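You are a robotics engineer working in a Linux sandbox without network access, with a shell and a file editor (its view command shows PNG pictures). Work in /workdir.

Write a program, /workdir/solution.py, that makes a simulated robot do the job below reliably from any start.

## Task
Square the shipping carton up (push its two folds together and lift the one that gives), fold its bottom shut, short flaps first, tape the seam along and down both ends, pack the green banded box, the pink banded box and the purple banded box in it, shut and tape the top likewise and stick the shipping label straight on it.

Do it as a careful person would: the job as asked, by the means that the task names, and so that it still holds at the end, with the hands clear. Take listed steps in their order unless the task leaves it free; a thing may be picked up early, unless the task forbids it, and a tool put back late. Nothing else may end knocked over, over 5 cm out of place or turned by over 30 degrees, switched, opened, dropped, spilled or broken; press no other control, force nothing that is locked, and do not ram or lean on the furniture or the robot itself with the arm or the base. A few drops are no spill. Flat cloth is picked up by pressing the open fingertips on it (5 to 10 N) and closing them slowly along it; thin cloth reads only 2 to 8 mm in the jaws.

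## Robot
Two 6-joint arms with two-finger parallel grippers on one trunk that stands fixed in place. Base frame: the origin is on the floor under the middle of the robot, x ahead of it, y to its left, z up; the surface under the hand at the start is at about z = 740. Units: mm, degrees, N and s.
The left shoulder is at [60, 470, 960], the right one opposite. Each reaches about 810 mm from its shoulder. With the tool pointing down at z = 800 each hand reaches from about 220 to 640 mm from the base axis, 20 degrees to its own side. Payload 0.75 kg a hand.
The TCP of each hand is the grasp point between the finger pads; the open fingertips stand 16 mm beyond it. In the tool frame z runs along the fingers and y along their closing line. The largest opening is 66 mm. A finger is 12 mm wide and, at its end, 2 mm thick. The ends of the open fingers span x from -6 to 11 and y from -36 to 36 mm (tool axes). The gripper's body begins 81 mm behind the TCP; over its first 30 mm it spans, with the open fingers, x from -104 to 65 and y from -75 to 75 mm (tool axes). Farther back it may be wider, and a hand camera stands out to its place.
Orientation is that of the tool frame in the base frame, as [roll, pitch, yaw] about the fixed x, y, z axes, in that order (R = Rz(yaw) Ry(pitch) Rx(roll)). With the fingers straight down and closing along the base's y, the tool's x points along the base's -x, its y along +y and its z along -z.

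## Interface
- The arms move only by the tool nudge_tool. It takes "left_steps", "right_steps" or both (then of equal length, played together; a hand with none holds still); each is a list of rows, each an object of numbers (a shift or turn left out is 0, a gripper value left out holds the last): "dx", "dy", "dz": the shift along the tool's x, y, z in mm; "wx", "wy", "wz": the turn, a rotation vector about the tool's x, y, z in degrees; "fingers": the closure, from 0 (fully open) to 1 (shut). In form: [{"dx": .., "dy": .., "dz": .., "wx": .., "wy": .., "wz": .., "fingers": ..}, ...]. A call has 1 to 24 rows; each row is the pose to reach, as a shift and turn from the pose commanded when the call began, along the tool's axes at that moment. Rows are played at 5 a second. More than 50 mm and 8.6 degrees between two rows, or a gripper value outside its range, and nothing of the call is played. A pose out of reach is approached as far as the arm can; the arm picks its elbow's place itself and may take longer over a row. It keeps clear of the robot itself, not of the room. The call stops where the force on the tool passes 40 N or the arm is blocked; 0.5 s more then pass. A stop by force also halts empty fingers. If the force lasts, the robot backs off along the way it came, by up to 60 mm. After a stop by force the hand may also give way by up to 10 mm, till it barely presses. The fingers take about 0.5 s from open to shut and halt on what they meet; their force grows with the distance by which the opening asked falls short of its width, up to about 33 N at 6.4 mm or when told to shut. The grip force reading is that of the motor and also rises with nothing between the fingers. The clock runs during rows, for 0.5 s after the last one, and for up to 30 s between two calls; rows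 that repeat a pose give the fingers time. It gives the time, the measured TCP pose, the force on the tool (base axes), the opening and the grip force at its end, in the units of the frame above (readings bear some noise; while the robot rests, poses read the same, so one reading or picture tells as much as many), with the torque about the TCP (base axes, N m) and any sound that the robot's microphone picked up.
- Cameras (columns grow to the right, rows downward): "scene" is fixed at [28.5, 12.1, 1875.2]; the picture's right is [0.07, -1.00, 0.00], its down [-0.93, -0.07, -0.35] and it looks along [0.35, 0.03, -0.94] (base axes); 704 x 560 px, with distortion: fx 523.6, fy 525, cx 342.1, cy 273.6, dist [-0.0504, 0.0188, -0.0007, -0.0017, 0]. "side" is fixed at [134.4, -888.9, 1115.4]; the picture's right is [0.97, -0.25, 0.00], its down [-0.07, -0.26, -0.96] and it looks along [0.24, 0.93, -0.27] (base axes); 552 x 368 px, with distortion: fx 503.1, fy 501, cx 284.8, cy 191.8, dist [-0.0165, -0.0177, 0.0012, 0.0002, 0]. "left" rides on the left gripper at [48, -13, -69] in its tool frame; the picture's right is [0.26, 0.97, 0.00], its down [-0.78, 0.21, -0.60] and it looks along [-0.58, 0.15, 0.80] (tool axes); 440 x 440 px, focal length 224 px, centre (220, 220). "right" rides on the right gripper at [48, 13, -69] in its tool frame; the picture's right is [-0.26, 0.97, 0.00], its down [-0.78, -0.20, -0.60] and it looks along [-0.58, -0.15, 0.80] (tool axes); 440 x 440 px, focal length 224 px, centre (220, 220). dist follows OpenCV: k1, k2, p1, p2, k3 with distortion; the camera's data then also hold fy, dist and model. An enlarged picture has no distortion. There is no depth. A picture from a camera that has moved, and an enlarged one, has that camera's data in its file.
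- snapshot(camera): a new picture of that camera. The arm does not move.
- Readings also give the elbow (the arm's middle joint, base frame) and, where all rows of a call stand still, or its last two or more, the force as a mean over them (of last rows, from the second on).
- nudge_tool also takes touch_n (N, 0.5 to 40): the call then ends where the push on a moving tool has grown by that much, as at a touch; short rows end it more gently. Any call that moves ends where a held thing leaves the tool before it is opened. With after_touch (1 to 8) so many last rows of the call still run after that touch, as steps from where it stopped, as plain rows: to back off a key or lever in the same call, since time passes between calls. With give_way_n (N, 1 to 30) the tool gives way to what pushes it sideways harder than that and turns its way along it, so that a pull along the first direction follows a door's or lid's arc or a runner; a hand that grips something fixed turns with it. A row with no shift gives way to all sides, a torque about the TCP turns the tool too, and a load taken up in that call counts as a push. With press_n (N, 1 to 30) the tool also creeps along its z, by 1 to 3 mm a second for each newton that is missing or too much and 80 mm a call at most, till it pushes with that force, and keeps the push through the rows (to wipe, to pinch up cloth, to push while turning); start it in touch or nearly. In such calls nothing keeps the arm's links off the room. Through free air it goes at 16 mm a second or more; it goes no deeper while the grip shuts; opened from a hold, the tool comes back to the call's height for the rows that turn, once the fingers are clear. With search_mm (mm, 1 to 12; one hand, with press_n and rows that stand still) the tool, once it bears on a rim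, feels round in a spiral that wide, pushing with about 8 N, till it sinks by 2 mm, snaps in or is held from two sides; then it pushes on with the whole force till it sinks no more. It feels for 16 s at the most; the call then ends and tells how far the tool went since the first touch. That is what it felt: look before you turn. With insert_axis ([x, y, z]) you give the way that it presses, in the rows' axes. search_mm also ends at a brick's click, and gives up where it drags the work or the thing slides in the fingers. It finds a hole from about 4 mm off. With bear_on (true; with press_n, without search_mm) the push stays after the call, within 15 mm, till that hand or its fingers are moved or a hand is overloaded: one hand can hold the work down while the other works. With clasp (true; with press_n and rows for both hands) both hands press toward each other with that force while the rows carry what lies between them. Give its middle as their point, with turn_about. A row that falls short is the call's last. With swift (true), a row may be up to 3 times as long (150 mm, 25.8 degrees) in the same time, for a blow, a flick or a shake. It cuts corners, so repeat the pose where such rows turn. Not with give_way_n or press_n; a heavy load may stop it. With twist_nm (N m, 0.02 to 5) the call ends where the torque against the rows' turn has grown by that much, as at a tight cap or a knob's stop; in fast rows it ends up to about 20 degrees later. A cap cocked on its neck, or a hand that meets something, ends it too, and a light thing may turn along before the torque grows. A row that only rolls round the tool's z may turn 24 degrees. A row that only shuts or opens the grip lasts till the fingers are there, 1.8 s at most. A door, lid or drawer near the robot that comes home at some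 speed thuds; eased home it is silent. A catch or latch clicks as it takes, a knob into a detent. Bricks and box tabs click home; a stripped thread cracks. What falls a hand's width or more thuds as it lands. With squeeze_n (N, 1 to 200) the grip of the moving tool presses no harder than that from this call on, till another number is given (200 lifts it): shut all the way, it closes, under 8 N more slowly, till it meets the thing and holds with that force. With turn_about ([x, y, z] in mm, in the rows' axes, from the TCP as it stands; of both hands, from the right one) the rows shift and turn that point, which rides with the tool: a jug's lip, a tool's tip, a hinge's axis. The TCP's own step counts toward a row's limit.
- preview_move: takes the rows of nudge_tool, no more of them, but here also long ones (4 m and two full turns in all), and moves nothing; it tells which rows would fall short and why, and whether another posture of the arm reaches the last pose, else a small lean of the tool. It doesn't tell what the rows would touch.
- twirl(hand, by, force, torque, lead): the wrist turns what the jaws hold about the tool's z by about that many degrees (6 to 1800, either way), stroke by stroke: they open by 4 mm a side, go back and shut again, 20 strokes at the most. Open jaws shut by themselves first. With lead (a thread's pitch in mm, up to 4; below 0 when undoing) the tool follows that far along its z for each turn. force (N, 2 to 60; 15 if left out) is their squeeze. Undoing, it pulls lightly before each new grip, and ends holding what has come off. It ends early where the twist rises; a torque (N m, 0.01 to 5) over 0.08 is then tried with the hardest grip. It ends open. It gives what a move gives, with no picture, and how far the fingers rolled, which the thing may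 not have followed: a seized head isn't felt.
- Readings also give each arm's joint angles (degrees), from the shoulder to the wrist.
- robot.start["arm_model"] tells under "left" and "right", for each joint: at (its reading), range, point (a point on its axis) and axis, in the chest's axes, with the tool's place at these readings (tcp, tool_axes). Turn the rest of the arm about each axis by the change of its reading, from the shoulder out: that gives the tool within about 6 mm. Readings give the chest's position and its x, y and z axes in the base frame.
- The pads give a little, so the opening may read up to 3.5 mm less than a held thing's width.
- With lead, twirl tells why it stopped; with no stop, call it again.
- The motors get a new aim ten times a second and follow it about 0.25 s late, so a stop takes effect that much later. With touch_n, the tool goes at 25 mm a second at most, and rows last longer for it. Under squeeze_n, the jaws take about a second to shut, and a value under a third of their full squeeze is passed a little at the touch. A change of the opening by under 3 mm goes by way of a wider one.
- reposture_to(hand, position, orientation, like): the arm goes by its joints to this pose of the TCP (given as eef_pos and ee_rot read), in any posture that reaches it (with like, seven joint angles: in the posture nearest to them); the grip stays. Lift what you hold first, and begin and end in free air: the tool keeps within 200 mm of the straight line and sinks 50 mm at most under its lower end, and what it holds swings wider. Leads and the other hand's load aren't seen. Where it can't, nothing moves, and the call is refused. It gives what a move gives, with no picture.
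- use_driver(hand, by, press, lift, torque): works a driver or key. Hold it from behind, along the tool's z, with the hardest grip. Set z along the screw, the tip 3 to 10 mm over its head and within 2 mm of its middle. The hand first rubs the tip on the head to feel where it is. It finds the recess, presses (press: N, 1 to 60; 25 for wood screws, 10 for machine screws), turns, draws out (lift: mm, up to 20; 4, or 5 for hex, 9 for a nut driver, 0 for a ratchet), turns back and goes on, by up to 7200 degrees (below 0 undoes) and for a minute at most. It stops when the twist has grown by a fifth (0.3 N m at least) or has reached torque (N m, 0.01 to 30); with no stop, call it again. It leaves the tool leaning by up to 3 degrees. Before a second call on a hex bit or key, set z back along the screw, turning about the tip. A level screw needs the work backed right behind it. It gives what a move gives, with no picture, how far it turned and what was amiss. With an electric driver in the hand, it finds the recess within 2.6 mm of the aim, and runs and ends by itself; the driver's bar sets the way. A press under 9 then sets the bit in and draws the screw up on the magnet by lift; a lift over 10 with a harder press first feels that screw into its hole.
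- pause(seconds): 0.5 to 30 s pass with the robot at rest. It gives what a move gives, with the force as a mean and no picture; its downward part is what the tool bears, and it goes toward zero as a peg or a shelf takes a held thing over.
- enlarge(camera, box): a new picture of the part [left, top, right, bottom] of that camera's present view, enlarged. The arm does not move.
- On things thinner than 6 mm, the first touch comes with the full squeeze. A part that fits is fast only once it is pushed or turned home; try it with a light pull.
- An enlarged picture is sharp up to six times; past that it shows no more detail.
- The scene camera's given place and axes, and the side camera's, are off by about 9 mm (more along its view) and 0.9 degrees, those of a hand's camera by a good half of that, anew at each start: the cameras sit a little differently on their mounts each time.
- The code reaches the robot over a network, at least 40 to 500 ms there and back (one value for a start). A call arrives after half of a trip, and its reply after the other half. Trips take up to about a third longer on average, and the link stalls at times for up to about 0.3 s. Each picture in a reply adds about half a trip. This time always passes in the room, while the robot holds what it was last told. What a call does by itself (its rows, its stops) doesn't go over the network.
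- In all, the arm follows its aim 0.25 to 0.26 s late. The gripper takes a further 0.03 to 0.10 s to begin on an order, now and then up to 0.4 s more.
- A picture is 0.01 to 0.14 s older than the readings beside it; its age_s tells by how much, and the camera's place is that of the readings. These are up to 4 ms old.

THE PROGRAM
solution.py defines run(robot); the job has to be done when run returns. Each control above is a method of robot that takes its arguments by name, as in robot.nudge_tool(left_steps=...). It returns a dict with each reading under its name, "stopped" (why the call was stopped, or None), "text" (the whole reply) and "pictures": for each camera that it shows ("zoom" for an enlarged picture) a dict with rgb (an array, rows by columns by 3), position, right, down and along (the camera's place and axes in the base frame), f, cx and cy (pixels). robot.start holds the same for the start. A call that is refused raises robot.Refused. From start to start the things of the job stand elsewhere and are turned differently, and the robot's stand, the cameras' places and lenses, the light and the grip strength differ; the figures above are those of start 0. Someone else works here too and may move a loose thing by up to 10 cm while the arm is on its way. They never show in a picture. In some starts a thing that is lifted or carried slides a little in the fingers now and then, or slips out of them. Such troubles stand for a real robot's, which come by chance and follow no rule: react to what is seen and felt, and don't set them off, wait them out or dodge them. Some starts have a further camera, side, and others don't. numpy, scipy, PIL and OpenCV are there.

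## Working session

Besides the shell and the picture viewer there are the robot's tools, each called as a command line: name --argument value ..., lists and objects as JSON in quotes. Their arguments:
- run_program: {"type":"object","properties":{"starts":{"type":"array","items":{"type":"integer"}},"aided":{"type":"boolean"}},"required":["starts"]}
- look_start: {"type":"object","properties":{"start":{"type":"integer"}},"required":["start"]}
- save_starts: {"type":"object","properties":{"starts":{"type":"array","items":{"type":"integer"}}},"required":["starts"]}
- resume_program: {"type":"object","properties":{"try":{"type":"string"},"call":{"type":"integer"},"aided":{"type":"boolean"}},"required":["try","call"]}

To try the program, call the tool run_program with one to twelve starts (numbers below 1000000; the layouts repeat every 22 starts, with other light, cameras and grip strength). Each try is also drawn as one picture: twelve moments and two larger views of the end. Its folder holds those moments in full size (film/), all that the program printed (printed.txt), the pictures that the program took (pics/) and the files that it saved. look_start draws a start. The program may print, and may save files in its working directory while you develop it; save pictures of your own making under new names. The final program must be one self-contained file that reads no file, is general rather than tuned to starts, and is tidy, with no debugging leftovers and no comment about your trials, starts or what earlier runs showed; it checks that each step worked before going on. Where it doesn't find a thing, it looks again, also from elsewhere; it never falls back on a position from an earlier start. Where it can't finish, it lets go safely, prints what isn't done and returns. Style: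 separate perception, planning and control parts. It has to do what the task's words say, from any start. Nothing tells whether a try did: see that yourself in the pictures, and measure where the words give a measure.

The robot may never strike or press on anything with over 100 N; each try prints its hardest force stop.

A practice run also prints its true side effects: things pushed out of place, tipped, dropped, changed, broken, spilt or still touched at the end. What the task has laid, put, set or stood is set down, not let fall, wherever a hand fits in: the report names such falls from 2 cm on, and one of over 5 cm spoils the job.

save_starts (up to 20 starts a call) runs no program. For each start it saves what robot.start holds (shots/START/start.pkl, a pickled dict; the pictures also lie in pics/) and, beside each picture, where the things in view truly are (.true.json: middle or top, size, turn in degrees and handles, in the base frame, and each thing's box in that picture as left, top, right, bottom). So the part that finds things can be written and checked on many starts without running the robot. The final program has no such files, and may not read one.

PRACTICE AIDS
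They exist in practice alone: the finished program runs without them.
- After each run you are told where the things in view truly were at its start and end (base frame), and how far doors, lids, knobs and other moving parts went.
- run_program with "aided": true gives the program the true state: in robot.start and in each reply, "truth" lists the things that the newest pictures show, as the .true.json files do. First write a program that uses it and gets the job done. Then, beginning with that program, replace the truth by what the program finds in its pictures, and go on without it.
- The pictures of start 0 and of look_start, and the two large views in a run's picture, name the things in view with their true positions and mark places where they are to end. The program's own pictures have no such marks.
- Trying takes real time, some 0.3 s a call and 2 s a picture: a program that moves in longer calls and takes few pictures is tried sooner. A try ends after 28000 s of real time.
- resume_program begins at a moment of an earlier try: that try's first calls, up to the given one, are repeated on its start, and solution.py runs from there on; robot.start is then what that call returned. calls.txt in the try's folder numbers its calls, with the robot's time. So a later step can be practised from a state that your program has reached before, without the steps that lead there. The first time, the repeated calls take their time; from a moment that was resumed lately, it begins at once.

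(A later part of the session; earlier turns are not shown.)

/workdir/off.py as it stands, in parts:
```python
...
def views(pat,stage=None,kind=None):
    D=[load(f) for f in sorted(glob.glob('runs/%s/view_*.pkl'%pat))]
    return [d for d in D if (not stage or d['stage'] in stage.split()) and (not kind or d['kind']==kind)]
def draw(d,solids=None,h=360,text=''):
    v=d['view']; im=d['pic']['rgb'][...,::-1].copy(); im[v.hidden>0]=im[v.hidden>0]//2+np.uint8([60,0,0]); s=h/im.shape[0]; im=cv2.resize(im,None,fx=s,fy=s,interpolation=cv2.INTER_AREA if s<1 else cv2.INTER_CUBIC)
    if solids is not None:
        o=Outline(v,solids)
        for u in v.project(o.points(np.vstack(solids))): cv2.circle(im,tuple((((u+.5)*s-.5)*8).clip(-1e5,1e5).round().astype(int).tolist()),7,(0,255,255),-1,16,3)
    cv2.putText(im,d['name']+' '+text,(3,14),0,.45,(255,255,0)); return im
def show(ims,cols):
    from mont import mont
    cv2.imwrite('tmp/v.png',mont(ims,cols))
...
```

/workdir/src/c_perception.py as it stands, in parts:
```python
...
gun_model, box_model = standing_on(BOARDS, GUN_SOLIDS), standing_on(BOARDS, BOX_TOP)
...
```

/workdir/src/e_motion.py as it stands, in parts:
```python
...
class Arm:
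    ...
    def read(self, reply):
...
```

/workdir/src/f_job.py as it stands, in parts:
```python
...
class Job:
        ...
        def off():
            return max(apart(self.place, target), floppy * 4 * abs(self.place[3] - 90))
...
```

View /workdir/runs/067_start56/film.png

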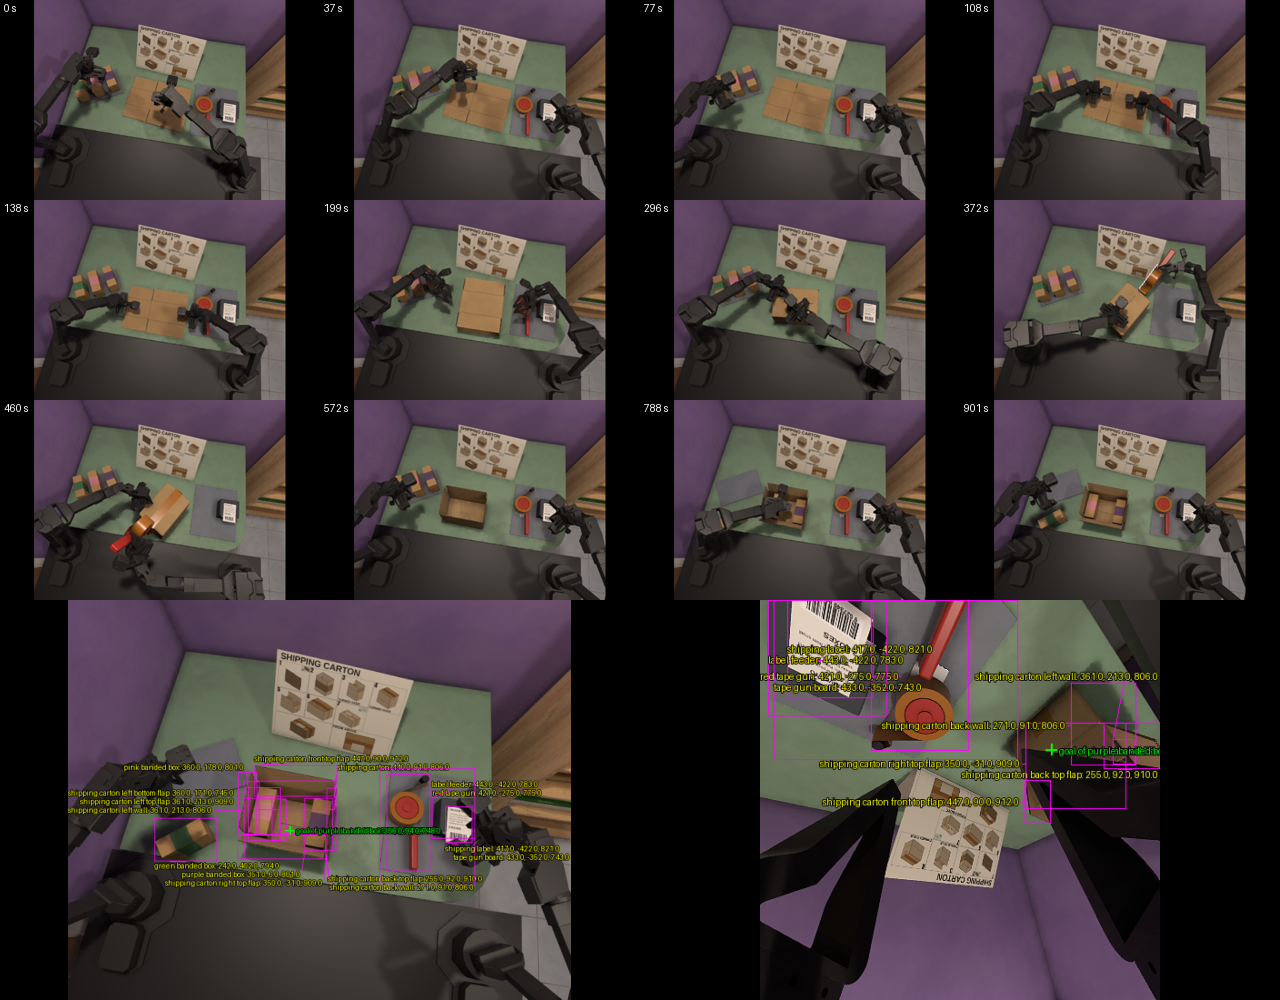

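```bash
cd /workdir && cat src/c_perception.py && cat off.py
```

```text
# ---------------------------------------------------------------------------
# Perception: fitting the outlines of the things to pictures
# ---------------------------------------------------------------------------
def camera_pose(picture):
    axes = np.c_[picture["right"], picture["down"], picture["along"]]
    return Pose(picture["position"], Rotation.from_matrix(axes).as_matrix())


def nudged(pose, change):
    """A pose shifted and turned in its own axes by six small numbers."""
    return pose @ Pose(change[:3], from_rotvec(change[3:6]))


class View:
    """A picture without distortion, the pose of its camera, and which of its pixels show the robot."""

    def __init__(self, picture, camera):
        self.camera, self.focal, self.centre = camera, picture["f"], vec(picture["cx"], picture["cy"]) - 0.5
        self.logs = np.log(cv2.GaussianBlur(picture["rgb"].astype(np.float32), (0, 0), 0.8) + 10)
        self.hidden = np.zeros(self.logs.shape[:2], np.uint8)

    def depth(self, points):
        return np.maximum((points - self.camera.p) @ self.camera.R[:, 2], 10.0)

    def project(self, points):
        across = (points - self.camera.p) @ self.camera.R[:, :2]
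        return self.centre + self.focal * across / self.depth(points)[..., None]

    def cover(self, solids):
        """The pixels that these solids take up."""
        mask = np.zeros_like(self.hidden)
        for solid in solids:
            hull = cv2.convexHull(np.clip(self.project(solid) * 8, -1e5, 1e5).round().astype(np.int32))
            cv2.fillConvexPoly(mask, hull, 1, shift=3)
        return mask

    def hide(self, solids, margin):
        self.hidden |= cv2.dilate(self.cover(solids), np.ones((2 * margin + 1,) * 2, np.uint8))

    def tint(self, mix):
        """The picture as a mix of the logarithms of red, green and blue, or as all three; NaN where hidden."""
        return np.where(self.hidden[..., None], np.float32(np.nan), self.logs) @ np.float32(mix)


def contrast(inner, outer, colours):
    """The step down from a thing to its background in one tint, or the size of the step in all colours."""
    return np.linalg.norm(inner - outer, axis=-1) if colours else inner - outer


def sample(image, pixels):
    """The values at these pixels (an array with two or three axes), NaN outside the image."""
    places = np.clip(pixels, -1e4, 1e4).astype(np.float32).reshape(len(pixels), -1, 2)
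    values = cv2.remap(image, places, None, cv2.INTER_LINEAR, borderValue=(np.nan,) * 4)
    return values.reshape(pixels.shape[:-1] + image.shape[2:])


BLEED = 0.5                     # pixels by which a bright thing seems larger than it is
WARM, BLUE = (1, -0.5, -0.5), (0, 0, 1)      # tints in which a thing stands out from what is round it
ANY_COLOUR = np.eye(3)


class Outline:
    """Points along the silhouette of some solids in a view, and the edges that the picture shows near them."""

    def __init__(self, view, solids, spacing=6.0):
        self.view = view
        corners, ends, shares, start = np.vstack(solids), [], [], 0
        pixels = view.project(corners)
        for solid in solids:
            hull = start + cv2.convexHull(np.float32(pixels[start:start + len(solid)]), returnPoints=False)[:, 0]
            start += len(solid)
            for a, b in zip(hull, np.roll(hull, -1)):
                count = int(np.linalg.norm(corners[a] - corners[b]) / spacing + 0.3)
                ends += [(a, b)] * count
                shares += list((np.arange(count) + 0.5) / max(count, 1))
        self.ends, self.shares = np.array(ends), np.array(shares)[:, None]
        along = pixels[self.ends[:, 1]] - pixels[self.ends[:, 0]]
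        self.normals = along[:, ::-1] * (1, -1) / (np.linalg.norm(along, axis=1, keepdims=True) + 1e-9)
        beside = view.project(self.points(corners))[:, None] + self.normals[:, None] * vec(2, 4)[:, None]
        if np.linalg.matrix_rank(corners - corners[0], 0.1) > 2:        # a flat pattern shows its inner edges too
            self.keep(~(sample(np.float32(view.cover(solids)), beside) > 0.1).any(axis=1))
        self.total = len(self.ends)
        self.found = None

    def keep(self, chosen):
        self.ends, self.shares, self.normals = self.ends[chosen], self.shares[chosen], self.normals[chosen]

    def points(self, corners):
        return corners[self.ends[:, 0]] * (1 - self.shares) + corners[self.ends[:, 1]] * self.shares

    def seek(self, corners, image, reach):
        """Look `reach` mm to both sides of each point for the step down from the thing to its background."""
        points = self.points(corners)
        pixels, scale = self.view.project(points), self.view.focal / self.view.depth(points)
        offsets = np.linspace(-1, 1, 61) * np.maximum(reach * scale, 2.0)[:, None]
        half = np.maximum(1.3, offsets[:, 1:2] - offsets[:, :1])
        inner, outer = (sample(image, pixels[:, None] + self.normals[:, None] * (offsets + s)[..., None])
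                        for s in (-half, half))
        steps = contrast(inner, outer, image.ndim == 3)
        visible = np.isfinite(steps[:, 30])
        steps = np.nan_to_num(steps) * (1 - 0.25 * (reach > 5) * abs(np.linspace(-1, 1, 61)))
        best, rows = steps.argmax(axis=1), np.arange(len(points))
        self.visible = visible.sum()
        good = (visible | (reach > 5)) & (steps[rows, best] > 0.1) & (best > 0) & (best < 60)
        self.found = (pixels + self.normals * (offsets[rows, best][:, None] - BLEED * (image.ndim == 2)))[good]
        self.scale = scale[good]
        self.keep(good)
        return self

    def misfit(self, corners):
        """How far (mm) the points lie outside the edges that were found."""
        return ((self.view.project(self.points(corners)) - self.found) * self.normals).sum(axis=1) / self.scale


def robust_fit(misfit, guess, prior, spread, tolerance):
    """The numbers near `prior` that make most of the misfits smaller than the tolerance."""
    def cost(x):
        errors = misfit(x)
        return np.r_[errors / np.sqrt(1 + (errors / tolerance) ** 2) / 3.0, (x - prior) / spread]
    return least_squares(cost, guess, max_nfev=8).x


class Sighting:
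    """A fitted thing: its numbers, the share of its outline that was in sight and the share of that which fits."""

    def __init__(self, numbers, in_sight, fitting):
        self.numbers, self.in_sight, self.fitting = numbers, in_sight, fitting

    def sure(self, in_sight=0.45, fitting=0.55):
        return self.in_sight >= in_sight and self.fitting >= fitting


def refine(view, model, guess, spread, tint=WARM, reaches=(14, 7, 4, 3)):
    """Fit model(numbers) -> solids to the view, from a guess that is about as close as the first reach."""
    image, numbers = view.tint(tint), np.array(guess, float)
    for reach in reaches:
        solids = model(numbers)
        outline = Outline(view, solids).seek(np.vstack(solids), image, reach)
        if len(outline.ends) < 8:
            return Sighting(numbers, 0.0, 0.0)
        numbers = robust_fit(lambda x: outline.misfit(np.vstack(model(x))), numbers, guess, spread, reach / 3)
    close = np.abs(outline.misfit(np.vstack(model(numbers)))) < 2.0
    return Sighting(numbers, outline.visible / outline.total, close.sum() / outline.visible)


def search(view, model, guess, shift, turn, tint=WARM, step=7.0, turn_step=4.0):
    """The best of the model's places (its numbers begin with x, y and azimuth) on a grid round a guess."""
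    image = cv2.GaussianBlur(view.tint(tint), (0, 0), 1.0)
    offsets = np.arange(-(shift // step), shift // step + 1) * step
    grid = block(offsets, offsets, (0,))
    best = (-np.inf, None)
    for angle in np.arange(-(turn // turn_step), turn // turn_step + 1) * turn_step:
        numbers = np.array(guess, float)
        numbers[2] += angle
        solids = model(numbers)
        outline = Outline(view, solids, 12.0)
        points = outline.points(np.vstack(solids))
        pixels = view.project(points + grid[:, None])
        across = outline.normals * (0.8 * step * view.focal / view.depth(points))[:, None]
        steps = contrast(sample(image, pixels - across), sample(image, pixels + across), image.ndim == 3)
        scores = np.nan_to_num(np.tanh(steps / 0.4), nan=0.2).mean(axis=1)
        if scores.max() > best[0]:
            numbers[:2] += grid[scores.argmax(), :2]
            best = (scores.max(), numbers)
    return best[1]


def locate(view, model, guess, spread, shift, turn, tint=WARM):
    """Find a thing that lies within `shift` mm and `turn` degrees of a guess."""
    return refine(view, model, search(view, model, guess, shift, turn, tint), spread, tint)


def flat_carton(numbers):
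    return SLEEVE.model((*numbers, FLAT_SHEAR))


def locate_flat(view, guess, shift, turn):
    """Find the flat carton with a camera that is not calibrated yet: a fourth number tells how much nearer it seems."""
    toward = unit(view.camera.p - vec(*guess[:2], TABLE))
    return locate(view, lambda x: flat_carton(x[:3]) + toward * x[3], (*guess[:3], 0), (30, 30, 5, 20), shift, turn)


def locate_carton(view, carton, guess, shift, turn):
    """Find the carton; while none of its flaps is folded its shear may be far from the guess too."""
    shears = [guess[3]]
    if carton.upper == carton.lower == OPEN and guess[3] > 20:
        shears += [guess[3] + change for change in (-9, -18, 9, 18)]
    if carton is SLEEVE and shift > 50:
        shears += [FLAT_SHEAR, 20, 35, 50, 65]
    best = None
    for shear in shears:
        seen = locate(view, carton.model, (*guess[:3], shear), (20, 20, 8, 8), shift, turn)
        if best is None or seen.fitting > best.fitting:
            best = seen
        if best.fitting > 0.93:
            break
    return best


def standing_on(height, solids):
    """The model of a rigid thing that stands level; its numbers are x, y and azimuth."""
    return lambda numbers: placed(level(numbers[0], numbers[1], height, numbers[2]), solids)


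gun_model, box_model = standing_on(BOARDS, GUN_SOLIDS), standing_on(BOARDS, BOX_TOP)
label_model = standing_on(FEEDER_TOP, LABEL_FACE)


def slid(grip, numbers):
    """A grip (the TCP in a thing's frame) after the thing has slid along x and z and turned between the pads."""
    return Pose(grip.p + numbers[:3], rot_x(numbers[4]) @ rot_y(numbers[3]) @ grip.R)


def locate_held_box(view, tool, grip):
    """Measure how the box sits in the fingers; the numbers are those of `slid`."""
    def model(numbers):
        return placed(tool @ slid(grip, numbers).inverse(), BOX_TOP)
    guesses = ((0, 0, 0, 0, 0), (0, 0, 6, 6, 0), (0, 0, 6, -6, 0), (0, 0, 10, 14, 0))
    fits = [refine(view, model, guess, (4, 2, 8, 10, 4), ANY_COLOUR, (6, 4, 2, 1.5)) for guess in guesses]
    return max(fits, key=lambda seen: round(seen.fitting * 12))


def locate_packed_box(view, frame):
    """Find the band of a box that should stand at this frame."""
    guess = vec(*frame.p[:2], heading(frame.R[:, 0]))
    return locate(view, standing_on(frame.p[2], BOX_TOP), guess, (10, 10, 3), 21, 4, ANY_COLOUR)


def locate_held_label(view, frame):
    """Measure how the label hangs from the fingers, against the frame in which it should lie between them.

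    The numbers tell how far it is off along and across, how far it is turned, and how far its free end droops.
    """
    def model(numbers):
        label = frame @ Pose(X * PINCH) @ level(*numbers[:2], 0, numbers[2]) @ Pose(X * -PINCH)
        bend, sides = -LABEL[0] / 6, (-LABEL[1] / 2, LABEL[1] / 2)
        return [label @ block((-LABEL[0] / 2, bend), sides, (0,)),
                label @ Pose(X * bend, rot_y(numbers[3])) @ block((0, LABEL[0] / 2 - bend), sides, (0,))]
    return locate(view, model, (0, 0, 0, 15), (10, 10, 10, 4), 0, 24, BLUE)


# How a band's logarithms of red, green and blue differ from those of the brown beside it
BAND_TONES = {"green": vec(-0.78, -0.18, -0.15), "pink": vec(0.1, -0.05, 0.37), "purple": vec(-0.56, -0.59, 0.09)}


def spot_box(view, colour, near, shift):
    """The place within `shift` of a point that looks most like the top of the box with this band, and how unlike."""
    offsets = np.arange(-shift, shift + 1, 5.0)
    grid = block(offsets, offsets, (0,))
    spots = np.vstack([block((-67, -35, 35, 67), (-22, 22), (0,)), block((-23, 0, 23), (-22, 22), (0,))])
    logs = view.tint(ANY_COLOUR)
    best = (np.inf, None)
    for angle in range(0, 180, 6):
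        seen = sample(logs, view.project(level(*near[:2], BOARDS + BOX[2], angle) @ spots + grid[:, None]))
        brown = seen[:, :8].mean(axis=1, keepdims=True)
        errors = seen - brown - np.outer(np.arange(len(spots)) >= 8, BAND_TONES[colour])
        errors -= 0.6 * errors.mean(axis=2, keepdims=True)
        costs = np.linalg.norm(errors, axis=2).mean(axis=1) + np.maximum(0.4 - brown[:, 0] @ WARM, 0)
        costs = np.nan_to_num(costs, nan=np.inf)
        if costs.min() < best[0]:
            best = (costs.min(), vec(*(near[:2] + grid[costs.argmin(), :2]), angle))
    return best[::-1]


def locate_thing(view, name, guess, shift, turn):
    """Find the gun, the label or the box with a band of this colour within `shift` mm and `turn` degrees of a guess."""
    if name not in BAND_TONES:
        model, tint = (gun_model, WARM) if name == "gun" else (label_model, BLUE)
        return locate(view, model, guess, (20, 20, 5), shift, turn, tint)
    if shift < BOX[1]:
        return locate(view, box_model, guess, (10, 10, 3), shift / 2, turn / 3, ANY_COLOUR)
    guess, unlike = spot_box(view, name, guess, shift)
    log('>>     unlike %s %.2f' % (name, unlike))
    return refine(view, box_model, guess, (10, 10, 5), ANY_COLOUR, (6, 4, 3)) if unlike < 0.25 else Sighting(guess, 0, 0)


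class HandShot:
    """A hand camera's view, with the joint readings and the camera's stated mount."""

    def __init__(self, hand, view, angles, mount):
        self.hand, self.view, self.angles, self.mount = hand, view, angles, mount


def calibrate(scene, shots, carton):
    """How the arms and cameras differ from their stated build, from views of the flat carton, whose place is fitted too.

    Gives the carton's numbers, the scene camera's error, each hand's (base, joint offsets, mount error)
    and the share of the outlines that fits.
    """
    stated = scene.camera
    first = {"left": 9, "right": 27}
    prior = np.r_[carton, np.zeros(42)]
    arm_spread = [4.0] * 3 + [0.25] * 3 + [0.5] * 3 + [2.0] * 3 + [4.0] * 3 + [0.4] * 3
    spread = np.r_[30, 30, 3, 6, 6, 10, [0.6] * 3, arm_spread * 2]
    views = [scene] + [shot.view for shot in shots]
    images = [view.tint(WARM) for view in views]

    def errors(x):
        return {h: (nudged(Pose(SHOULDER[h]), x[k:k + 6]) @ Pose(-SHOULDER[h]), x[k + 6:k + 12], x[k + 12:k + 18])
                for h, k in first.items()}

    def arrange(x):
        scene.camera, arms = nudged(stated, x[3:9]), errors(x)
        for shot in shots:
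            base, offset, mount = arms[shot.hand]
            shot.view.camera = nudged(base @ forward(shot.hand, shot.angles + offset) @ shot.mount, mount)
        return flat_carton(x[:3])

    def misfit(x):
        corners = np.vstack(arrange(x))
        return np.concatenate([outline.misfit(corners) for outline in outlines])

    numbers = prior
    for reach in (50, 35, 20, 10, 5, 4):
        solids = arrange(numbers)
        outlines = [Outline(view, solids).seek(np.vstack(solids), image, reach) for view, image in zip(views, images)]
        numbers = robust_fit(misfit, numbers, prior, spread, reach / 2.5)
    fitting = (np.abs(misfit(numbers)) < 2.5).sum() / sum(outline.visible for outline in outlines)
    return numbers[:3], numbers[3:9], errors(numbers), fitting
# offline access to the views saved by runs
import glob,os,sys
os.chdir('/workdir')
exec(''.join(open(f).read() for f in sorted(glob.glob('/workdir/src/[a-y]_*.py')))+open('/workdir/exp/dbg.py').read())
log=print
def load(f):
    d=pickle.load(open(f,'rb')); d['pic']['rgb']=cv2.imdecode(d['pic']['rgb'],1); v=View(d['pic'],Pose(*d['cam'])); v.hidden=cv2.imdecode(d['hidden'],0); d['view']=v; d['name']=f.split('/')[-2][:3]+'_'+f.split('/')[-2][9:]+'#'+f[-7:-4]; return d
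def views(pat,stage=None,kind=None):
    D=[load(f) for f in sorted(glob.glob('runs/%s/view_*.pkl'%pat))]
    return [d for d in D if (not stage or d['stage'] in stage.split()) and (not kind or d['kind']==kind)]
def draw(d,solids=None,h=360,text=''):
    v=d['view']; im=d['pic']['rgb'][...,::-1].copy(); im[v.hidden>0]=im[v.hidden>0]//2+np.uint8([60,0,0]); s=h/im.shape[0]; im=cv2.resize(im,None,fx=s,fy=s,interpolation=cv2.INTER_AREA if s<1 else cv2.INTER_CUBIC)
    if solids is not None:
        o=Outline(v,solids)
        for u in v.project(o.points(np.vstack(solids))): cv2.circle(im,tuple((((u+.5)*s-.5)*8).clip(-1e5,1e5).round().astype(int).tolist()),7,(0,255,255),-1,16,3)
    cv2.putText(im,d['name']+' '+text,(3,14),0,.45,(255,255,0)); return im
def show(ims,cols):
    from mont import mont
    cv2.imwrite('tmp/v.png',mont(ims,cols))
def shots_of(pat):
    D=views(pat,'calibrate'); sc=[d for d in D if d['kind']=='scene'][-1]; H=[d for d in D if d['kind']=='hand']
    return sc,H,[HandShot(d['args'][0],d['view'],d['arms'][d['args'][0]][0],Pose(*d['mounts'][d['args'][0]])) for d in H]
```

```bash
cd /workdir && cat src/b_things.py; ls runs/067_start56 | head -100 | tr '\n' ' '; grep -h homed runs/06[237]*/log.txt | sed 's/  */ /g' | awk '{print $NF, $(NF-1)}' | sort -n | head -30 | tr '\n' ';'
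```

```text
# ---------------------------------------------------------------------------
# The things of the job, each as a list of convex solids (arrays of corners)
# ---------------------------------------------------------------------------
CARD = 3.5                      # thickness of the carton's board
HALF_LENGTH, HALF_WIDTH = 120.0, 82.5       # inside the walls
SHORT_HINGE, LONG_HINGE, FLAP = 60.7, 64.5, 84.0
LID = LONG_HINGE + CARD / 2     # from the carton's middle to a shut end's outer face
FLAT_SHEAR = 2.0
OPEN, SHORTS_IN, SPRUNG, SHUT = (0, 0), (90, 0), (90, 53), (90, 90)     # folds of an end's short and long flaps
BOARDS = TABLE + 6.0            # the boards on which goods and tools stand
BOX = vec(146.0, 56.0, 108.0)
BAND = 29.0                     # half the width of a box's band
LABEL = vec(114.0, 76.0)
PINCH = 20 - LABEL[0] / 2       # where along the label, from its middle, the fingertips hold it
FEEDER_TOP = 821.0
ROLLER, NOSE = vec(137, -54, 29), vec(147, -54, 0)      # of the tape gun, as it lies on its board
ROLLER_RADIUS = 13.0
TITLES = {"green": "green banded box", "pink": "pink banded box", "purple": "purple banded box",
          "gun": "tape gun", "label": "label"}


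def block(xs, ys, zs):
    return np.array([(x, y, z) for x in xs for y in ys for z in zs], float)


def drum(centre, radius, zs):
    return np.array([(centre[0] + radius * cos(a), centre[1] + radius * sin(a), z)
                     for a in range(0, 360, 12) for z in zs])


def level(x, y, z, azimuth):
    return Pose((x, y, z), rot_z(azimuth))


@lru_cache(maxsize=64)
def carton_solids(shear=90.0, upper=(0, 0), lower=(0, 0)):
    """Walls and flaps about the carton's middle, x along the long walls and z through the open ends.

    `shear` is the angle between the walls; `upper` and `lower` tell how far the (short, long) flaps are folded in.
    """
    side = vec(-cos(shear), sin(shear), 0) * HALF_WIDTH
    corners = [X * HALF_LENGTH - side, X * HALF_LENGTH + side, side - X * HALF_LENGTH, -side - X * HALF_LENGTH]
    solids = []
    for k in range(4):
        a, b = corners[k], corners[(k + 1) % 4]
        half, hinge = np.linalg.norm(b - a) / 2, (SHORT_HINGE, LONG_HINGE)[k % 2]
        wall = level(*(a + b) / 2, heading(b - a) - 90)
        solids.append(wall @ block((0, CARD), (-half - CARD / 2, half + CARD / 2), (-hinge, hinge)))
        for end, folds in ((1, upper), (-1, lower)):
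            flap = wall @ Pose((CARD / 2, 0, end * hinge), rot_y(-end * folds[k % 2]))
            solids.append(flap @ block((-CARD / 2, CARD / 2), (1.5 - half, half - 1.5), (0, end * FLAP)))
    return solids


def placed(pose, solids):
    return [pose @ solid for solid in solids]


class Carton:
    """A state of the carton: the folds of its upper and lower flaps, and how far its top is rolled from the robot.

    Its place on the table is given by four numbers: x, y, azimuth and shear.
    """

    def __init__(self, upper, lower, roll=0.0):
        self.upper, self.lower, self.roll = upper, lower, roll

    def solids(self, shear):
        return np.array(carton_solids(shear, self.upper, self.lower)) @ rot_x(self.roll).T

    def pose(self, place):
        """The level frame at the carton's middle."""
        return level(place[0], place[1], TABLE - self.solids(place[3])[..., 2].min(), place[2])

    def model(self, place):
        return self.pose(place) @ self.solids(place[3])


SLEEVE = Carton(OPEN, OPEN, 90)         # as it is delivered


GUN_SOLIDS = [np.vstack([block((-152, -30), (-30.5, -10.5), (16, 42)), block((-156, -27), (-26.5, -14.5), (12, 46))]),
              drum((33, 6.5), 54, (6, 54))]
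BOX_TOP = [block((-half, half), (-BOX[1] / 2, BOX[1] / 2), (BOX[2],)) for half in (BOX[0] / 2, BAND)]
LABEL_FACE = [block((-LABEL[0] / 2, LABEL[0] / 2), (-LABEL[1] / 2, LABEL[1] / 2), (0,))]


def hand_solids(width):
    """The fingers, the gripper's body and its cameras in the tool frame."""
    fingers = [np.vstack([block((-3, 12), (s * (width / 2 - 1), s * (width / 2 + 4)), (TIP + 1,)),
                          block((-30, 30), (s * (width / 2 - 1), s * (width / 2 + 42)), (-59, -70))]) for s in (1, -1)]
    return fingers + [block((-35, 35), (-76, 76), (-81, -125)), block((35, 65), (-26, 26), (-60, -100)),
                      block((-104, -35), (-22, 22), (-96, -140))]


class Obstacle:
    """A level block, for keeping clear of it."""

    def __init__(self, pose, xs, ys, top):
        self.pose, self.low, self.high = pose, vec(xs[0], ys[0], -np.inf), vec(xs[1], ys[1], top - pose.p[2])

    def distance(self, points):
        local = (points - self.pose.p) @ self.pose.R
        beyond = np.maximum(self.low - local, local - self.high)
        return (np.linalg.norm(np.maximum(beyond, 0), axis=-1) + np.minimum(beyond.max(axis=-1), 0)).min(axis=-1)


ROBOT_PLATE = Obstacle(Pose(), (-500, 190), (-700, 700), 833)


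def obstacles(things):
    """What stands round the carton's working space, from the (x, y, azimuth) of the boxes, the gun and the label."""
    frames = {name: level(x, y, 0, azimuth) for name, (x, y, azimuth) in things.items()}
    gun, label, boxes = frames.pop("gun"), frames.pop("label"), frames.values()
    return ([Obstacle(box, (-73, 73), (-28, 28), BOARDS + BOX[2]) for box in boxes]
            + [Obstacle(box, (-95, 95), (-50, 50), BOARDS) for box in boxes]
            + [Obstacle(gun @ level(33, 6.5, 0, turn), (-54, 54), (-22, 22), 804) for turn in (0, 45, 90, 135)]
            + [Obstacle(gun, (-156, -27), (-32, -9), 792), Obstacle(label, (-160, 190), (-75, 209), BOARDS),
               ROBOT_PLATE])
calls.txt ck_bottom.txt ck_calibrate.txt ck_flip.txt ck_green.txt ck_pink.txt ck_seal.txt ck_square.txt ck_stand.txt ck_stock.txt film film.png log.txt pics printed.txt solution.py view_002.pkl view_004.pkl view_006.pkl view_008.pkl view_010.pkl view_013.pkl view_015.pkl view_017.pkl view_019.pkl view_022.pkl view_024.pkl view_026.pkl view_028.pkl view_030.pkl view_032.pkl view_034.pkl view_036.pkl view_038.pkl view_040.pkl view_041.pkl view_043.pkl view_045.pkl view_055.pkl view_057.pkl view_064.pkl view_066.pkl view_084.pkl view_086.pkl view_088.pkl view_097.pkl view_098.pkl view_100.pkl view_108.pkl view_110.pkl view_117.pkl view_118.pkl view_120.pkl view_130.pkl view_132.pkl view_134.pkl view_142.pkl view_145.pkl view_203.pkl view_205.pkl view_217.pkl view_219.pkl view_231.pkl view_232.pkl view_234.pkl view_245.pkl view_247.pkl view_249.pkl view_251.pkl view_256.pkl view_258.pkl view_259.pkl view_263.pkl view_265.pkl view_267.pkl view_273.pkl view_280.pkl view_282.pkl view_291.pkl view_293.pkl view_294.pkl view_300.pkl view_302.pkl view_304.pkl view_308.pkl view_309.pkl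 view_310.pkl view_311.pkl view_313.pkl view_323.pkl view_325.pkl view_328.pkl view_331.pkl view_340.pkl view_342.pkl view_343.pkl view_349.pkl view_351.pkl view_353.pkl view_355.pkl 0.31 0.75;0.34 0.75;0.41 0.76;0.42 0.73;0.69 0.73;0.72 0.74;0.73 0.87;0.73 1.00;0.74 0.98;0.75 0.98;0.77 0.74;0.77 0.88;0.77 0.92;0.78 0.95;0.78 0.96;0.80 0.79;0.80 0.79;0.81 0.94;0.81 0.96;0.81 0.97;0.82 0.92;0.82 0.95;0.82 0.96;0.82 0.97;0.82 0.98;0.82 0.99;0.82 0.99;0.83 0.79;0.83 0.81;0.83 0.89;
```

```bash
cd /workdir && cat > tmp/t1.py <<'E'
exec(open('/workdir/off.py').read())
D=[d for d in views('067_start56','green','hand')][:4]
ims=[]
fits=[(457.1,544,27.5),(475,553.1,28.1),(474.7,553.5,27.4),None]
for d,f in zip(D,fits):
    ims.append(draw(d,box_model(f) if f else None,440))
show(ims,4)
E
python3 tmp/t1.py; grep -n "def over_box" -B22 -A12 src/d_planning.py
```

```text
330-# -- Packing
331-BOX_WEIGHT = 2.0
332-BOX_GRIP = Pose((14, 0, 100), aim(0, 74))       # the TCP in a box's frame
333-OVER_THE_TABLE = vec(380, 340, 1080)            # the TCP between the boxes and the carton, with a box above the flaps
334-SLOTS = {"green": -1, "pink": 1, "purple": 0}   # along the carton: the two outer boxes go in first
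335-
336-
337-def box_frame(place):
338-    """A box's frame, with x the way along it that points away from the left shoulder."""
339-    outward = heading(place[:2] - SHOULDER["left"][:2])
340-    return level(place[0], place[1], BOARDS, outward + wrap(place[2] - outward, 180))
341-
342-
343-def box_grasp(box):
344-    """The TCP on a standing box; the hand leans a little where the arm would be stretched or near the wall."""
345-    def strain(pose):
346-        reach = np.linalg.norm(pose @ (Z * -WRIST) - SHOULDER["left"])
347-        return max(reach - 585, 0) + max((pose @ np.vstack(hand_solids(66)))[:, 1].max() - 618, 0)
348-    poses = [box @ Pose(BOX_GRIP.p, rot_x(lean) @ BOX_GRIP.R) for lean in sorted(range(-8, 9), key=abs)]
349-    return min(poses, key=strain)
350-
351-
352:def over_box(place, height):
353-    return eased("left", box_grasp(box_frame(place)).shifted(Z * height))
354-
355-
356-def slot_frame(slot, tilt=0.0):
357-    return level((84 if tilt else 70) * slot, 0, 2 * CARD - LID, -90)
358-
359-
360-def in_slot(pose, grip, slot, height, dip=0.0, back=0.0, tilt=15.0):
361-    """A box above its slot. It dips its far corner to pass the flaps, and tilts its foot toward the carton's end."""
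362-    box = Pose((back, 0, height)).turned(rot_y(-dip), vec(back - BOX[0] / 2, 0, height))
363-    box = box.turned(rot_x(slot * tilt), vec(0, -BOX[1] / 2 * slot, height))
364-    return pose @ slot_frame(slot, tilt) @ box @ grip
```

View /workdir/tmp/v.png

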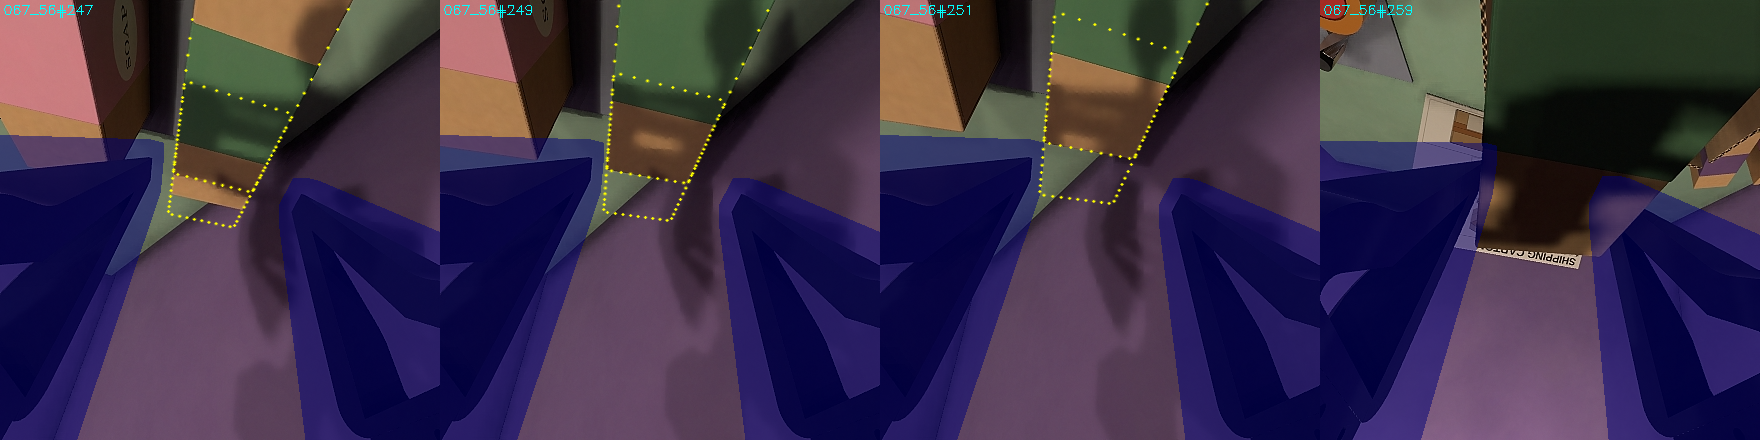

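```bash
cd /workdir && grep -h unlike runs/06[237]*/log.txt | awk '{print $NF}' | sort -n | uniq -c | tr '\n' ';'; echo; grep -h '>> held' runs/06[237]*/log.txt | awk '{print $NF}' | sort -n | uniq -c | tr -s ' ' | tr '\n' ';'; echo; grep -n "slipped" -B6 -A12 runs/067_start52/log.txt | cut -c1-200 | sed 's/ q .*//' | head -70
```

```text
     23 0.01;     23 0.02;      8 0.03;      2 0.04;      1 0.06;      1 0.23;      3 0.43;      1 0.51;      3 0.52;      2 0.53;
 2 0.44; 1 0.50; 2 0.51; 1 0.52; 1 0.56; 1 0.59; 1 0.67; 1 0.72; 1 0.76; 2 0.78; 1 0.79; 1 0.80; 1 0.81; 1 0.82; 1 0.83; 3 0.84; 5 0.85; 3 0.86; 6 0.87; 2 0.88; 9 0.89; 2 0.90; 20 0.91; 1 0.92; 22 0.93; 4 0.94; 7 0.95; 17 0.96; 62 0.98; 65 1.00;
496->>     homed [338.5 340.1 172.2] [337.7 337.2 172.5] 0.80 0.91
497-  #318 t674 l tip 356 335 866 err 1.1 0.9 0.9 r0.4 F 1 0 5 w66.0
498-  #319 t675 l tip 356 335 866 err -0.3 -0.0 -0.8 r0.2 F 2 0 4 w66.0
499-  #320 t676 l tip 356 335 831 err -0.5 -1.8 -0.8 r0.4 F 2 -2 5 w66.0
500-  #321 t677 l tip 356 335 831 err 0.1 0.4 -0.7 r0.2 F 8 -1 -6 w66.0
501->> box width 54.5 28.0
502:>> SETBACK it slipped out of the fingers
503-  #324 t684 l tip 352 333 1094 err 0.3 0.7 -4.6 r0.7 F -6 3 -6 w0.1
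504-  #324 t684 r tip 311 -328 1104 err -0.4 0.5 3.0 r0.8 F 2 1 -4 w0.0
505-  #325 t687 l tip 320 320 1080 err 0.0 1.3 -3.0 r0.8 F 7 -4 5 w0.1
506-  #325 t687 r tip 320 -320 1080 err 0.3 0.2 1.2 r0.1 F 1 0 5 w0.0
507->>     #326 true [356.8  85.6 806.3] az 87.4 up [  0   0 100] th 90 
508->>     seen [358.1  91.1  88.   91.1] 1.00 0.81
509-  #327 t689 l tip 356 335 901 err -1.4 0.6 -3.0 r0.6 F 1 0 5 w65.8
510->>     homed [337.7 337.2 172.5] [346.4 333.4 172.2] 0.84 1.00
511-  #329 t691 l tip 365 331 866 err -0.1 -0.8 -0.6 r0.6 F 1 0 4 w65.8
512-  #330 t692 l tip 365 331 831 err 0.6 0.6 -0.5 r0.2 F 1 -1 5 w65.8
513->> box width 54.1 27.3
514-  #332 t696 l tip 365 331 966 err -0.9 0.3 -0.9 r0.5 F 1 -1 -9 w54.1
--
550-  #357 t727 r tip 378 -69 917 err -1.8 0.3 -2.7 r0.5 F 6 5 -3 w0.0
551-  #358 t728 l tip 288 253 917 err 0.4 0.2 0.3 r0.3 F 8 -3 -6 w66.3
552-  #358 t728 r tip 378 -69 917 err -0.9 1.0 -1.2 r0.3 F 8 5 -5 w0.0
553-  #359 t733 l tip 285 176 874 err 0.5 1.7 -2.2 r1.3 F 2 -3 18 w66.3
554-  #359 t733 r tip 381 17 872 err 3.2 0.1 -1.8 r0.9 F -3 0 14 w0.0
555-  #360 t735 l tip 299 164 893 err 3.8 2.6 -1.9 r4.6 F 1 -2 5 w65.6
556:>> SETBACK it slipped out of the fingers
557-  #362 t741 l tip 304 186 1083 err 2.3 2.6 1.1 r1.3 F 0 -1 -5 w54.6
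558-  #362 t741 r tip 383 -3 1083 err -4.7 -1.8 -1.3 r0.3 F 3 1 -6 w0.0
559-  #363 t744 l tip 320 320 1080 err -1.0 2.6 4.2 r1.2 F 0 0 -6 w54.6
560-  #363 t744 r tip 320 -320 1080 err -5.4 -2.2 1.6 r1.5 F 5 3 3 w0.0
561->>     #364 true [363.1  86.5 806.1] az 86.8 up [  0   0 100] th 90 baT=10 leT=79 riT=72
562->>     seen [364.5  91.8  87.2  91.2] 1.00 0.71
563-  #365 t747 l tip 298 285 977 err -1.0 0.5 0.0 r0.8 F 1 0 4 w65.9
564-  #365 t747 r tip 382 -69 977 err -0.5 0.1 0.3 r0.5 F -6 -6 1 w0.0
565->>     #366 true [363.   86.6 806. ] az 86.8 up [  0   0 100] th 90 leB=90 riB=90 baT=10 leT=79 riT=72
566->>     seen [364.5  91.7  87.2  91.2] 1.00 0.74
567-  #367 t749 l tip 296 255 917 err -0.4 0.3 0.1 r0.2 F 3 1 3 w65.9
568-  #367 t749 r tip 382 -69 917 err 1.3 1.6 1.7 r0.5 F 1 0 4 w0.0
```

```bash
cd /workdir && cat src/e_motion.py
```

```text
# ---------------------------------------------------------------------------
# Control: moving the arms
# ---------------------------------------------------------------------------
STIFFNESS = vec(68.0, 265.0, 260.0, 40.0, 60.0, 10.4)     # N m a radian, from the waist to the wrist


class Arm:
    """One arm: where it is told to be, where it is, and what its joints' offsets and friction are."""

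    def __init__(self, name, reply):
        self.name = name
        self.base = Pose()                                          # how the arm's foot stands off its stated place
        self.offset = np.zeros(6)                                   # true angles less read angles
        self.drag = np.c_[np.zeros(6), [0.15, 0.55, 0.45, 0.25, 0.3, 0.25]]   # droop and friction band
        self.drag_cov = np.tile(np.diag([0.3, 0.03]), (6, 1, 1))
        self.way = np.zeros(6)
        self.load, self.load_at = 0.0, np.zeros(3)                  # weight held (N), and where (tool frame)
        self.read(reply)
        self.resync()

    def read(self, reply):
        rpy = reply[self.name + "_ee_rot"]
        self.reading = Pose(reply[self.name + "_eef_pos"], rot_z(rpy[2]) @ rot_y(rpy[1]) @ rot_x(rpy[0]))
        angles = np.delete(np.array(reply[self.name + "_joint angles"], float), 2)
        finer = inverse(self.name, self.reading, angles)
        self.angles = finer if finer is not None and np.abs(finer - angles).max() < 0.5 else angles
        self.force = np.array(reply[self.name + "_ft_force"], float)
        self.width = reply[self.name + "_gripper_width"]

    def resync(self):
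        self.command, self.aim, self.goal_angles = self.reading, Stop(self.pose), self.angles + self.offset

    def correct(self, base, offset):
        self.base, self.offset, self.goal_angles = base, offset, self.goal_angles + offset - self.offset
        self.aim = Stop(self.forward(self.goal_angles), self.aim.fingers, self.aim.push, self.aim.at)

    def forward(self, angles):
        return self.base @ forward(self.name, angles)

    def inverse(self, pose, near=None):
        return inverse(self.name, self.base.inverse() @ pose, near)

    def margin(self, pose):
        """How far (degrees) the joints stay within their ranges at a pose."""
        angles = self.inverse(pose)
        return joint_margin(None if angles is None else angles - self.offset)

    def swing(self, start, end):
        """The most that a joint turns between two poses."""
        first = self.inverse(start)
        last = None if first is None else self.inverse(end, first)
        return 0.0 if last is None else np.abs(last - first).max()

    @property
    def goal(self):
        return self.aim.pose

    @property
    def pose(self):
        return self.forward(self.angles + self.offset)

    @property
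    def tip(self):
        return self.pose @ vec(0, 0, TIP)

    @property
    def error(self):
        """From where the working point was sent to where it is."""
        return self.pose @ self.aim.at - self.goal @ self.aim.at

    def commands(self, stops, free):
        """For each stop the (goal angles, way, give, command angles); the command makes up for offsets and friction too."""
        out, way = [], self.way.copy()
        last = self.angles + self.offset if free else self.goal_angles
        near = self.goal_angles
        for stop in stops:
            pose = stop.pose
            near = self.inverse(pose, near)
            if joint_margin(None if near is None else near - self.offset) < 1.0:
                raise Trouble("the %s arm cannot reach %s" % (self.name, np.round(pose.p)))
            moves = np.abs(near - last) > 0.06
            way = np.where(moves, np.sign(near - last), way)
            last = np.where(moves, near, last)
            torque = (stop.push @ jacobian(self.name, near, pose @ stop.at)
                      + self.load * Z @ jacobian(self.name, near, pose @ self.load_at))
            give = np.degrees(torque / 1000 / STIFFNESS)
            out.append((near, way, give, near - self.offset - self.drag[:, 0] + way * self.drag[:, 1] + give))
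        return out

    def learn(self, before, error):
        """After a move through free air, refine the droop and friction of the joints that moved or should have."""
        driven = np.maximum(np.abs(self.angles - before), np.abs(self.goal_angles - self.offset - before)) > 0.15
        for j in np.flatnonzero(driven & (np.abs(error) < 2.5)):
            H = vec(1, -self.way[j])
            P = self.drag_cov[j] + np.diag([0.02, 0.0005])
            gain = P @ H / (H @ P @ H + 0.03)
            self.drag[j] += gain * (error[j] - H @ self.drag[j])
            self.drag_cov[j] = P - np.outer(gain, H @ P)
        self.drag[:, 1] = np.clip(self.drag[:, 1], 0.0, 1.0)


class Motion:
    """Plays paths of true poses. A waypoint is a Pose or a Stop."""

    ROWS = 24

    def __init__(self, robot):
        self.robot = robot
        self.reply, self.sounds = robot.start, []
        self.arms = {h: Arm(h, robot.start) for h in HANDS}
        self.left, self.right = self.arms["left"], self.arms["right"]

    def take(self, reply):
        self.reply = reply
        self.sounds += [word.strip() for line in reply["text"].splitlines() if line.startswith("heard:")
                        for word in line[6:].split(",")]
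        for arm in self.arms.values():
            arm.read(reply)
            if reply.get("stopped"):
                arm.resync()
        return reply

    def spread(self, paths, step, turn):
        """Cut the waypoints of one or both hands into rows that are played together."""
        rows = {h: [] for h in paths}
        at = {h: self.arms[h].aim for h in paths}
        for points in zip(*paths.values()):
            points = {h: w if isinstance(w, Stop) else Stop(w) for h, w in zip(paths, points)}
            gaps = np.array([at[h].pose.gap(w.pose) + (np.linalg.norm(w.push - at[h].push),
                                                       self.arms[h].swing(at[h].pose, w.pose)) for h, w in points.items()])
            n = max(1, int(np.ceil((gaps / (step, turn, 2.0, 14.0)).max() - 1e-6)))
            for h, stop in points.items():
                rows[h] += [at[h].toward(stop, (k + 1) / n) for k in range(n)]
                at[h] = stop
        return rows

    def move(self, left=None, right=None, step=30.0, turn=6.0, free=True):
        """Follow the waypoints; `free` tells that nothing is touched.

        The joints' friction alone can set off a force stop, so the rest of the way is tried once more after one.
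        """
        paths = {h: w if isinstance(w, list) else [w] for h, w in zip(HANDS, (left, right)) if w is not None}
        idle = {h: arm.aim for h, arm in self.arms.items() if h not in paths}
        rest = self.follow(self.spread(paths, step, turn), free)
        if rest:
            count = len(next(iter(rest.values())))
            rest.update({h: [stop] * count for h, stop in idle.items()})
            if self.follow(self.spread(rest, min(step, 12), turn), False):
                raise Trouble("the robot %s" % self.reply["stopped"])

    def follow(self, rows, free):
        """Play rows in as many calls as it takes; gives the rows that a stop left over."""
        for h in rows:
            self.arms[h].commands(rows[h], free)            # raises before anything moves if one is out of reach
        for first in range(0, len(next(iter(rows.values()))), self.ROWS):
            if not self.play({h: r[first:first + self.ROWS] for h, r in rows.items()}, free):
                row = re.search(r"row (\d+)", self.reply["stopped"])
                return {h: r[first:first + self.ROWS][int(row[1]) - 1 if row else -1:] + r[first + self.ROWS:]
                        for h, r in rows.items()}
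        return None

    def together(self, pairs, **options):
        """Move both hands along (left, right) pairs of waypoints."""
        self.move([pair[0] for pair in pairs], [pair[1] for pair in pairs], **options)

    def play(self, rows, free):
        plans, steps = {}, {}
        for h, hand_rows in rows.items():
            arm = self.arms[h]
            plans[h] = arm.commands(hand_rows, free)
            steps[h + "_steps"], previous = [], arm.command
            for (*_, angles), stop in zip(plans[h], hand_rows):
                target = forward(h, angles)
                excess = max(np.array(previous.gap(target)) / (49.0, 8.4))
                previous = previous.toward(target, 1 / excess) if excess > 1 else target
                change = arm.command.inverse() @ previous
                row = dict(zip(("dx", "dy", "dz", "wx", "wy", "wz"), map(float, np.r_[change.p, to_rotvec(change.R)])))
                if stop.fingers is not None:
                    row["fingers"] = float(stop.fingers)
                steps[h + "_steps"].append(row)
            plans[h] = plans[h][-1] + (previous, arm.angles)
        reply = self.take(self.robot.nudge_tool(**steps))
        if "left the tool" in (reply["stopped"] or ""):
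            raise Trouble("it slipped out of the fingers")
        if reply["stopped"]:
            return False
        for h, (goal_angles, way, give, angles, command, before) in plans.items():
            arm = self.arms[h]
            arm.aim, arm.goal_angles, arm.way, arm.command = rows[h][-1], goal_angles, way, command
            if h + " hand out of reach" in reply["text"]:
                arm.resync()
            elif free:
                arm.learn(before, arm.angles - angles + give)
        return True

    def sweep(self, hand, pose, count=8):
        """Waypoints on which the joints go evenly to a pose."""
        arm = self.arms[hand]
        start, end = arm.goal_angles, arm.inverse(pose)
        if end is None:
            raise Trouble("the %s arm cannot reach %s" % (hand, np.round(pose.p)))
        return [arm.forward(start + (end - start) * (k + 1) / count) for k in range(count)]

    def settle(self, hands, within=1.2, tries=3):
        """In free air, correct the hands till their working points are that close to where they were sent."""
        for _ in range(tries):
            off = {h: [self.arms[h].aim] * 2 for h in hands if np.linalg.norm(self.arms[h].error) > within}
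            if not off:
                return
            self.move(**off)

    def bear(self, tries=6, **stops):
        """Press on the surfaces at these stops; tells for each hand the shift from where its surface was expected."""
        shifts = {h: np.zeros(3) for h in stops}
        for _ in range(tries):
            self.move(**{h: stop.shifted(shifts[h]) for h, stop in stops.items()}, step=6, free=False)
            sinking = []
            for h, stop in stops.items():
                way = unit(stop.push)
                sinking.append(way @ self.arms[h].error)
                shifts[h] += way * sinking[-1]
            if np.abs(sinking).max() < 0.7:
                break
        return shifts

    def grip(self, hand, fingers):
        """Move only the fingers; tells the opening."""
        self.take(self.robot.nudge_tool(**{hand + "_steps": [{"fingers": float(fingers)}] * 3}))
        return self.arms[hand].width

    def wait(self, seconds):
        self.take(self.robot.pause(seconds=seconds))

    def travel(self, fingers=None, **targets):
        """Take one or both hands through free air to these poses or stops, by their joints."""
        stops = {h: w if isinstance(w, Stop) else Stop(w, fingers) for h, w in targets.items()}
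        self.move(**{h: [Stop(pose, stop.fingers) for pose in self.sweep(h, stop.pose)] for h, stop in stops.items()},
                  step=45, turn=8)


class Eyes:
    """Takes pictures and places their cameras truly."""

    def __init__(self, motion):
        self.motion = motion
        pictures = motion.robot.start["pictures"]
        self.whole = View(pictures["scene"], camera_pose(pictures["scene"]))
        self.scene_error = np.zeros(6)
        self.mounts = {h: motion.arms[h].reading.inverse() @ camera_pose(pictures[h]) for h in HANDS}

    def arm_solids(self, hand):
        arm = self.motion.arms[hand]
        elbow, wrist, R = arm_points(hand, arm.angles + arm.offset)
        joints = (SHOULDER[hand], elbow, wrist, wrist + 90 * R[:, 2])
        knuckle = np.vstack([np.eye(3) * 55, np.eye(3) * -55, block(*[(-32, 32)] * 3)])
        return placed(arm.pose, hand_solids(arm.width)) + [np.vstack([a + knuckle, b + knuckle])
                                                           for a, b in zip(joints, joints[1:])]

    def scene(self, point, radius):
        """The scene camera's enlarged view of what lies within `radius` of a point."""
        middle = self.whole.project(np.array(point, float))
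        half = radius * self.whole.focal / self.whole.depth(np.array(point, float))
        size = self.whole.hidden.shape[::-1]
        box = np.r_[np.clip(middle - half, 0, size), np.clip(middle + half, 0, size)]
        picture = self.motion.robot.enlarge(camera="scene", box=[int(v) for v in box])["pictures"]["zoom"]
        view = View(picture, nudged(camera_pose(picture), self.scene_error))
        view.hide(self.arm_solids("left") + self.arm_solids("right"), 4)
        return view

    def hand(self, hand):
        arm = self.motion.arms[hand]
        view = View(self.motion.robot.snapshot(camera=hand)["pictures"][hand], arm.pose @ self.mounts[hand])
        view.hide(placed(arm.pose, hand_solids(arm.width)[:2]), 8)
        return view
```

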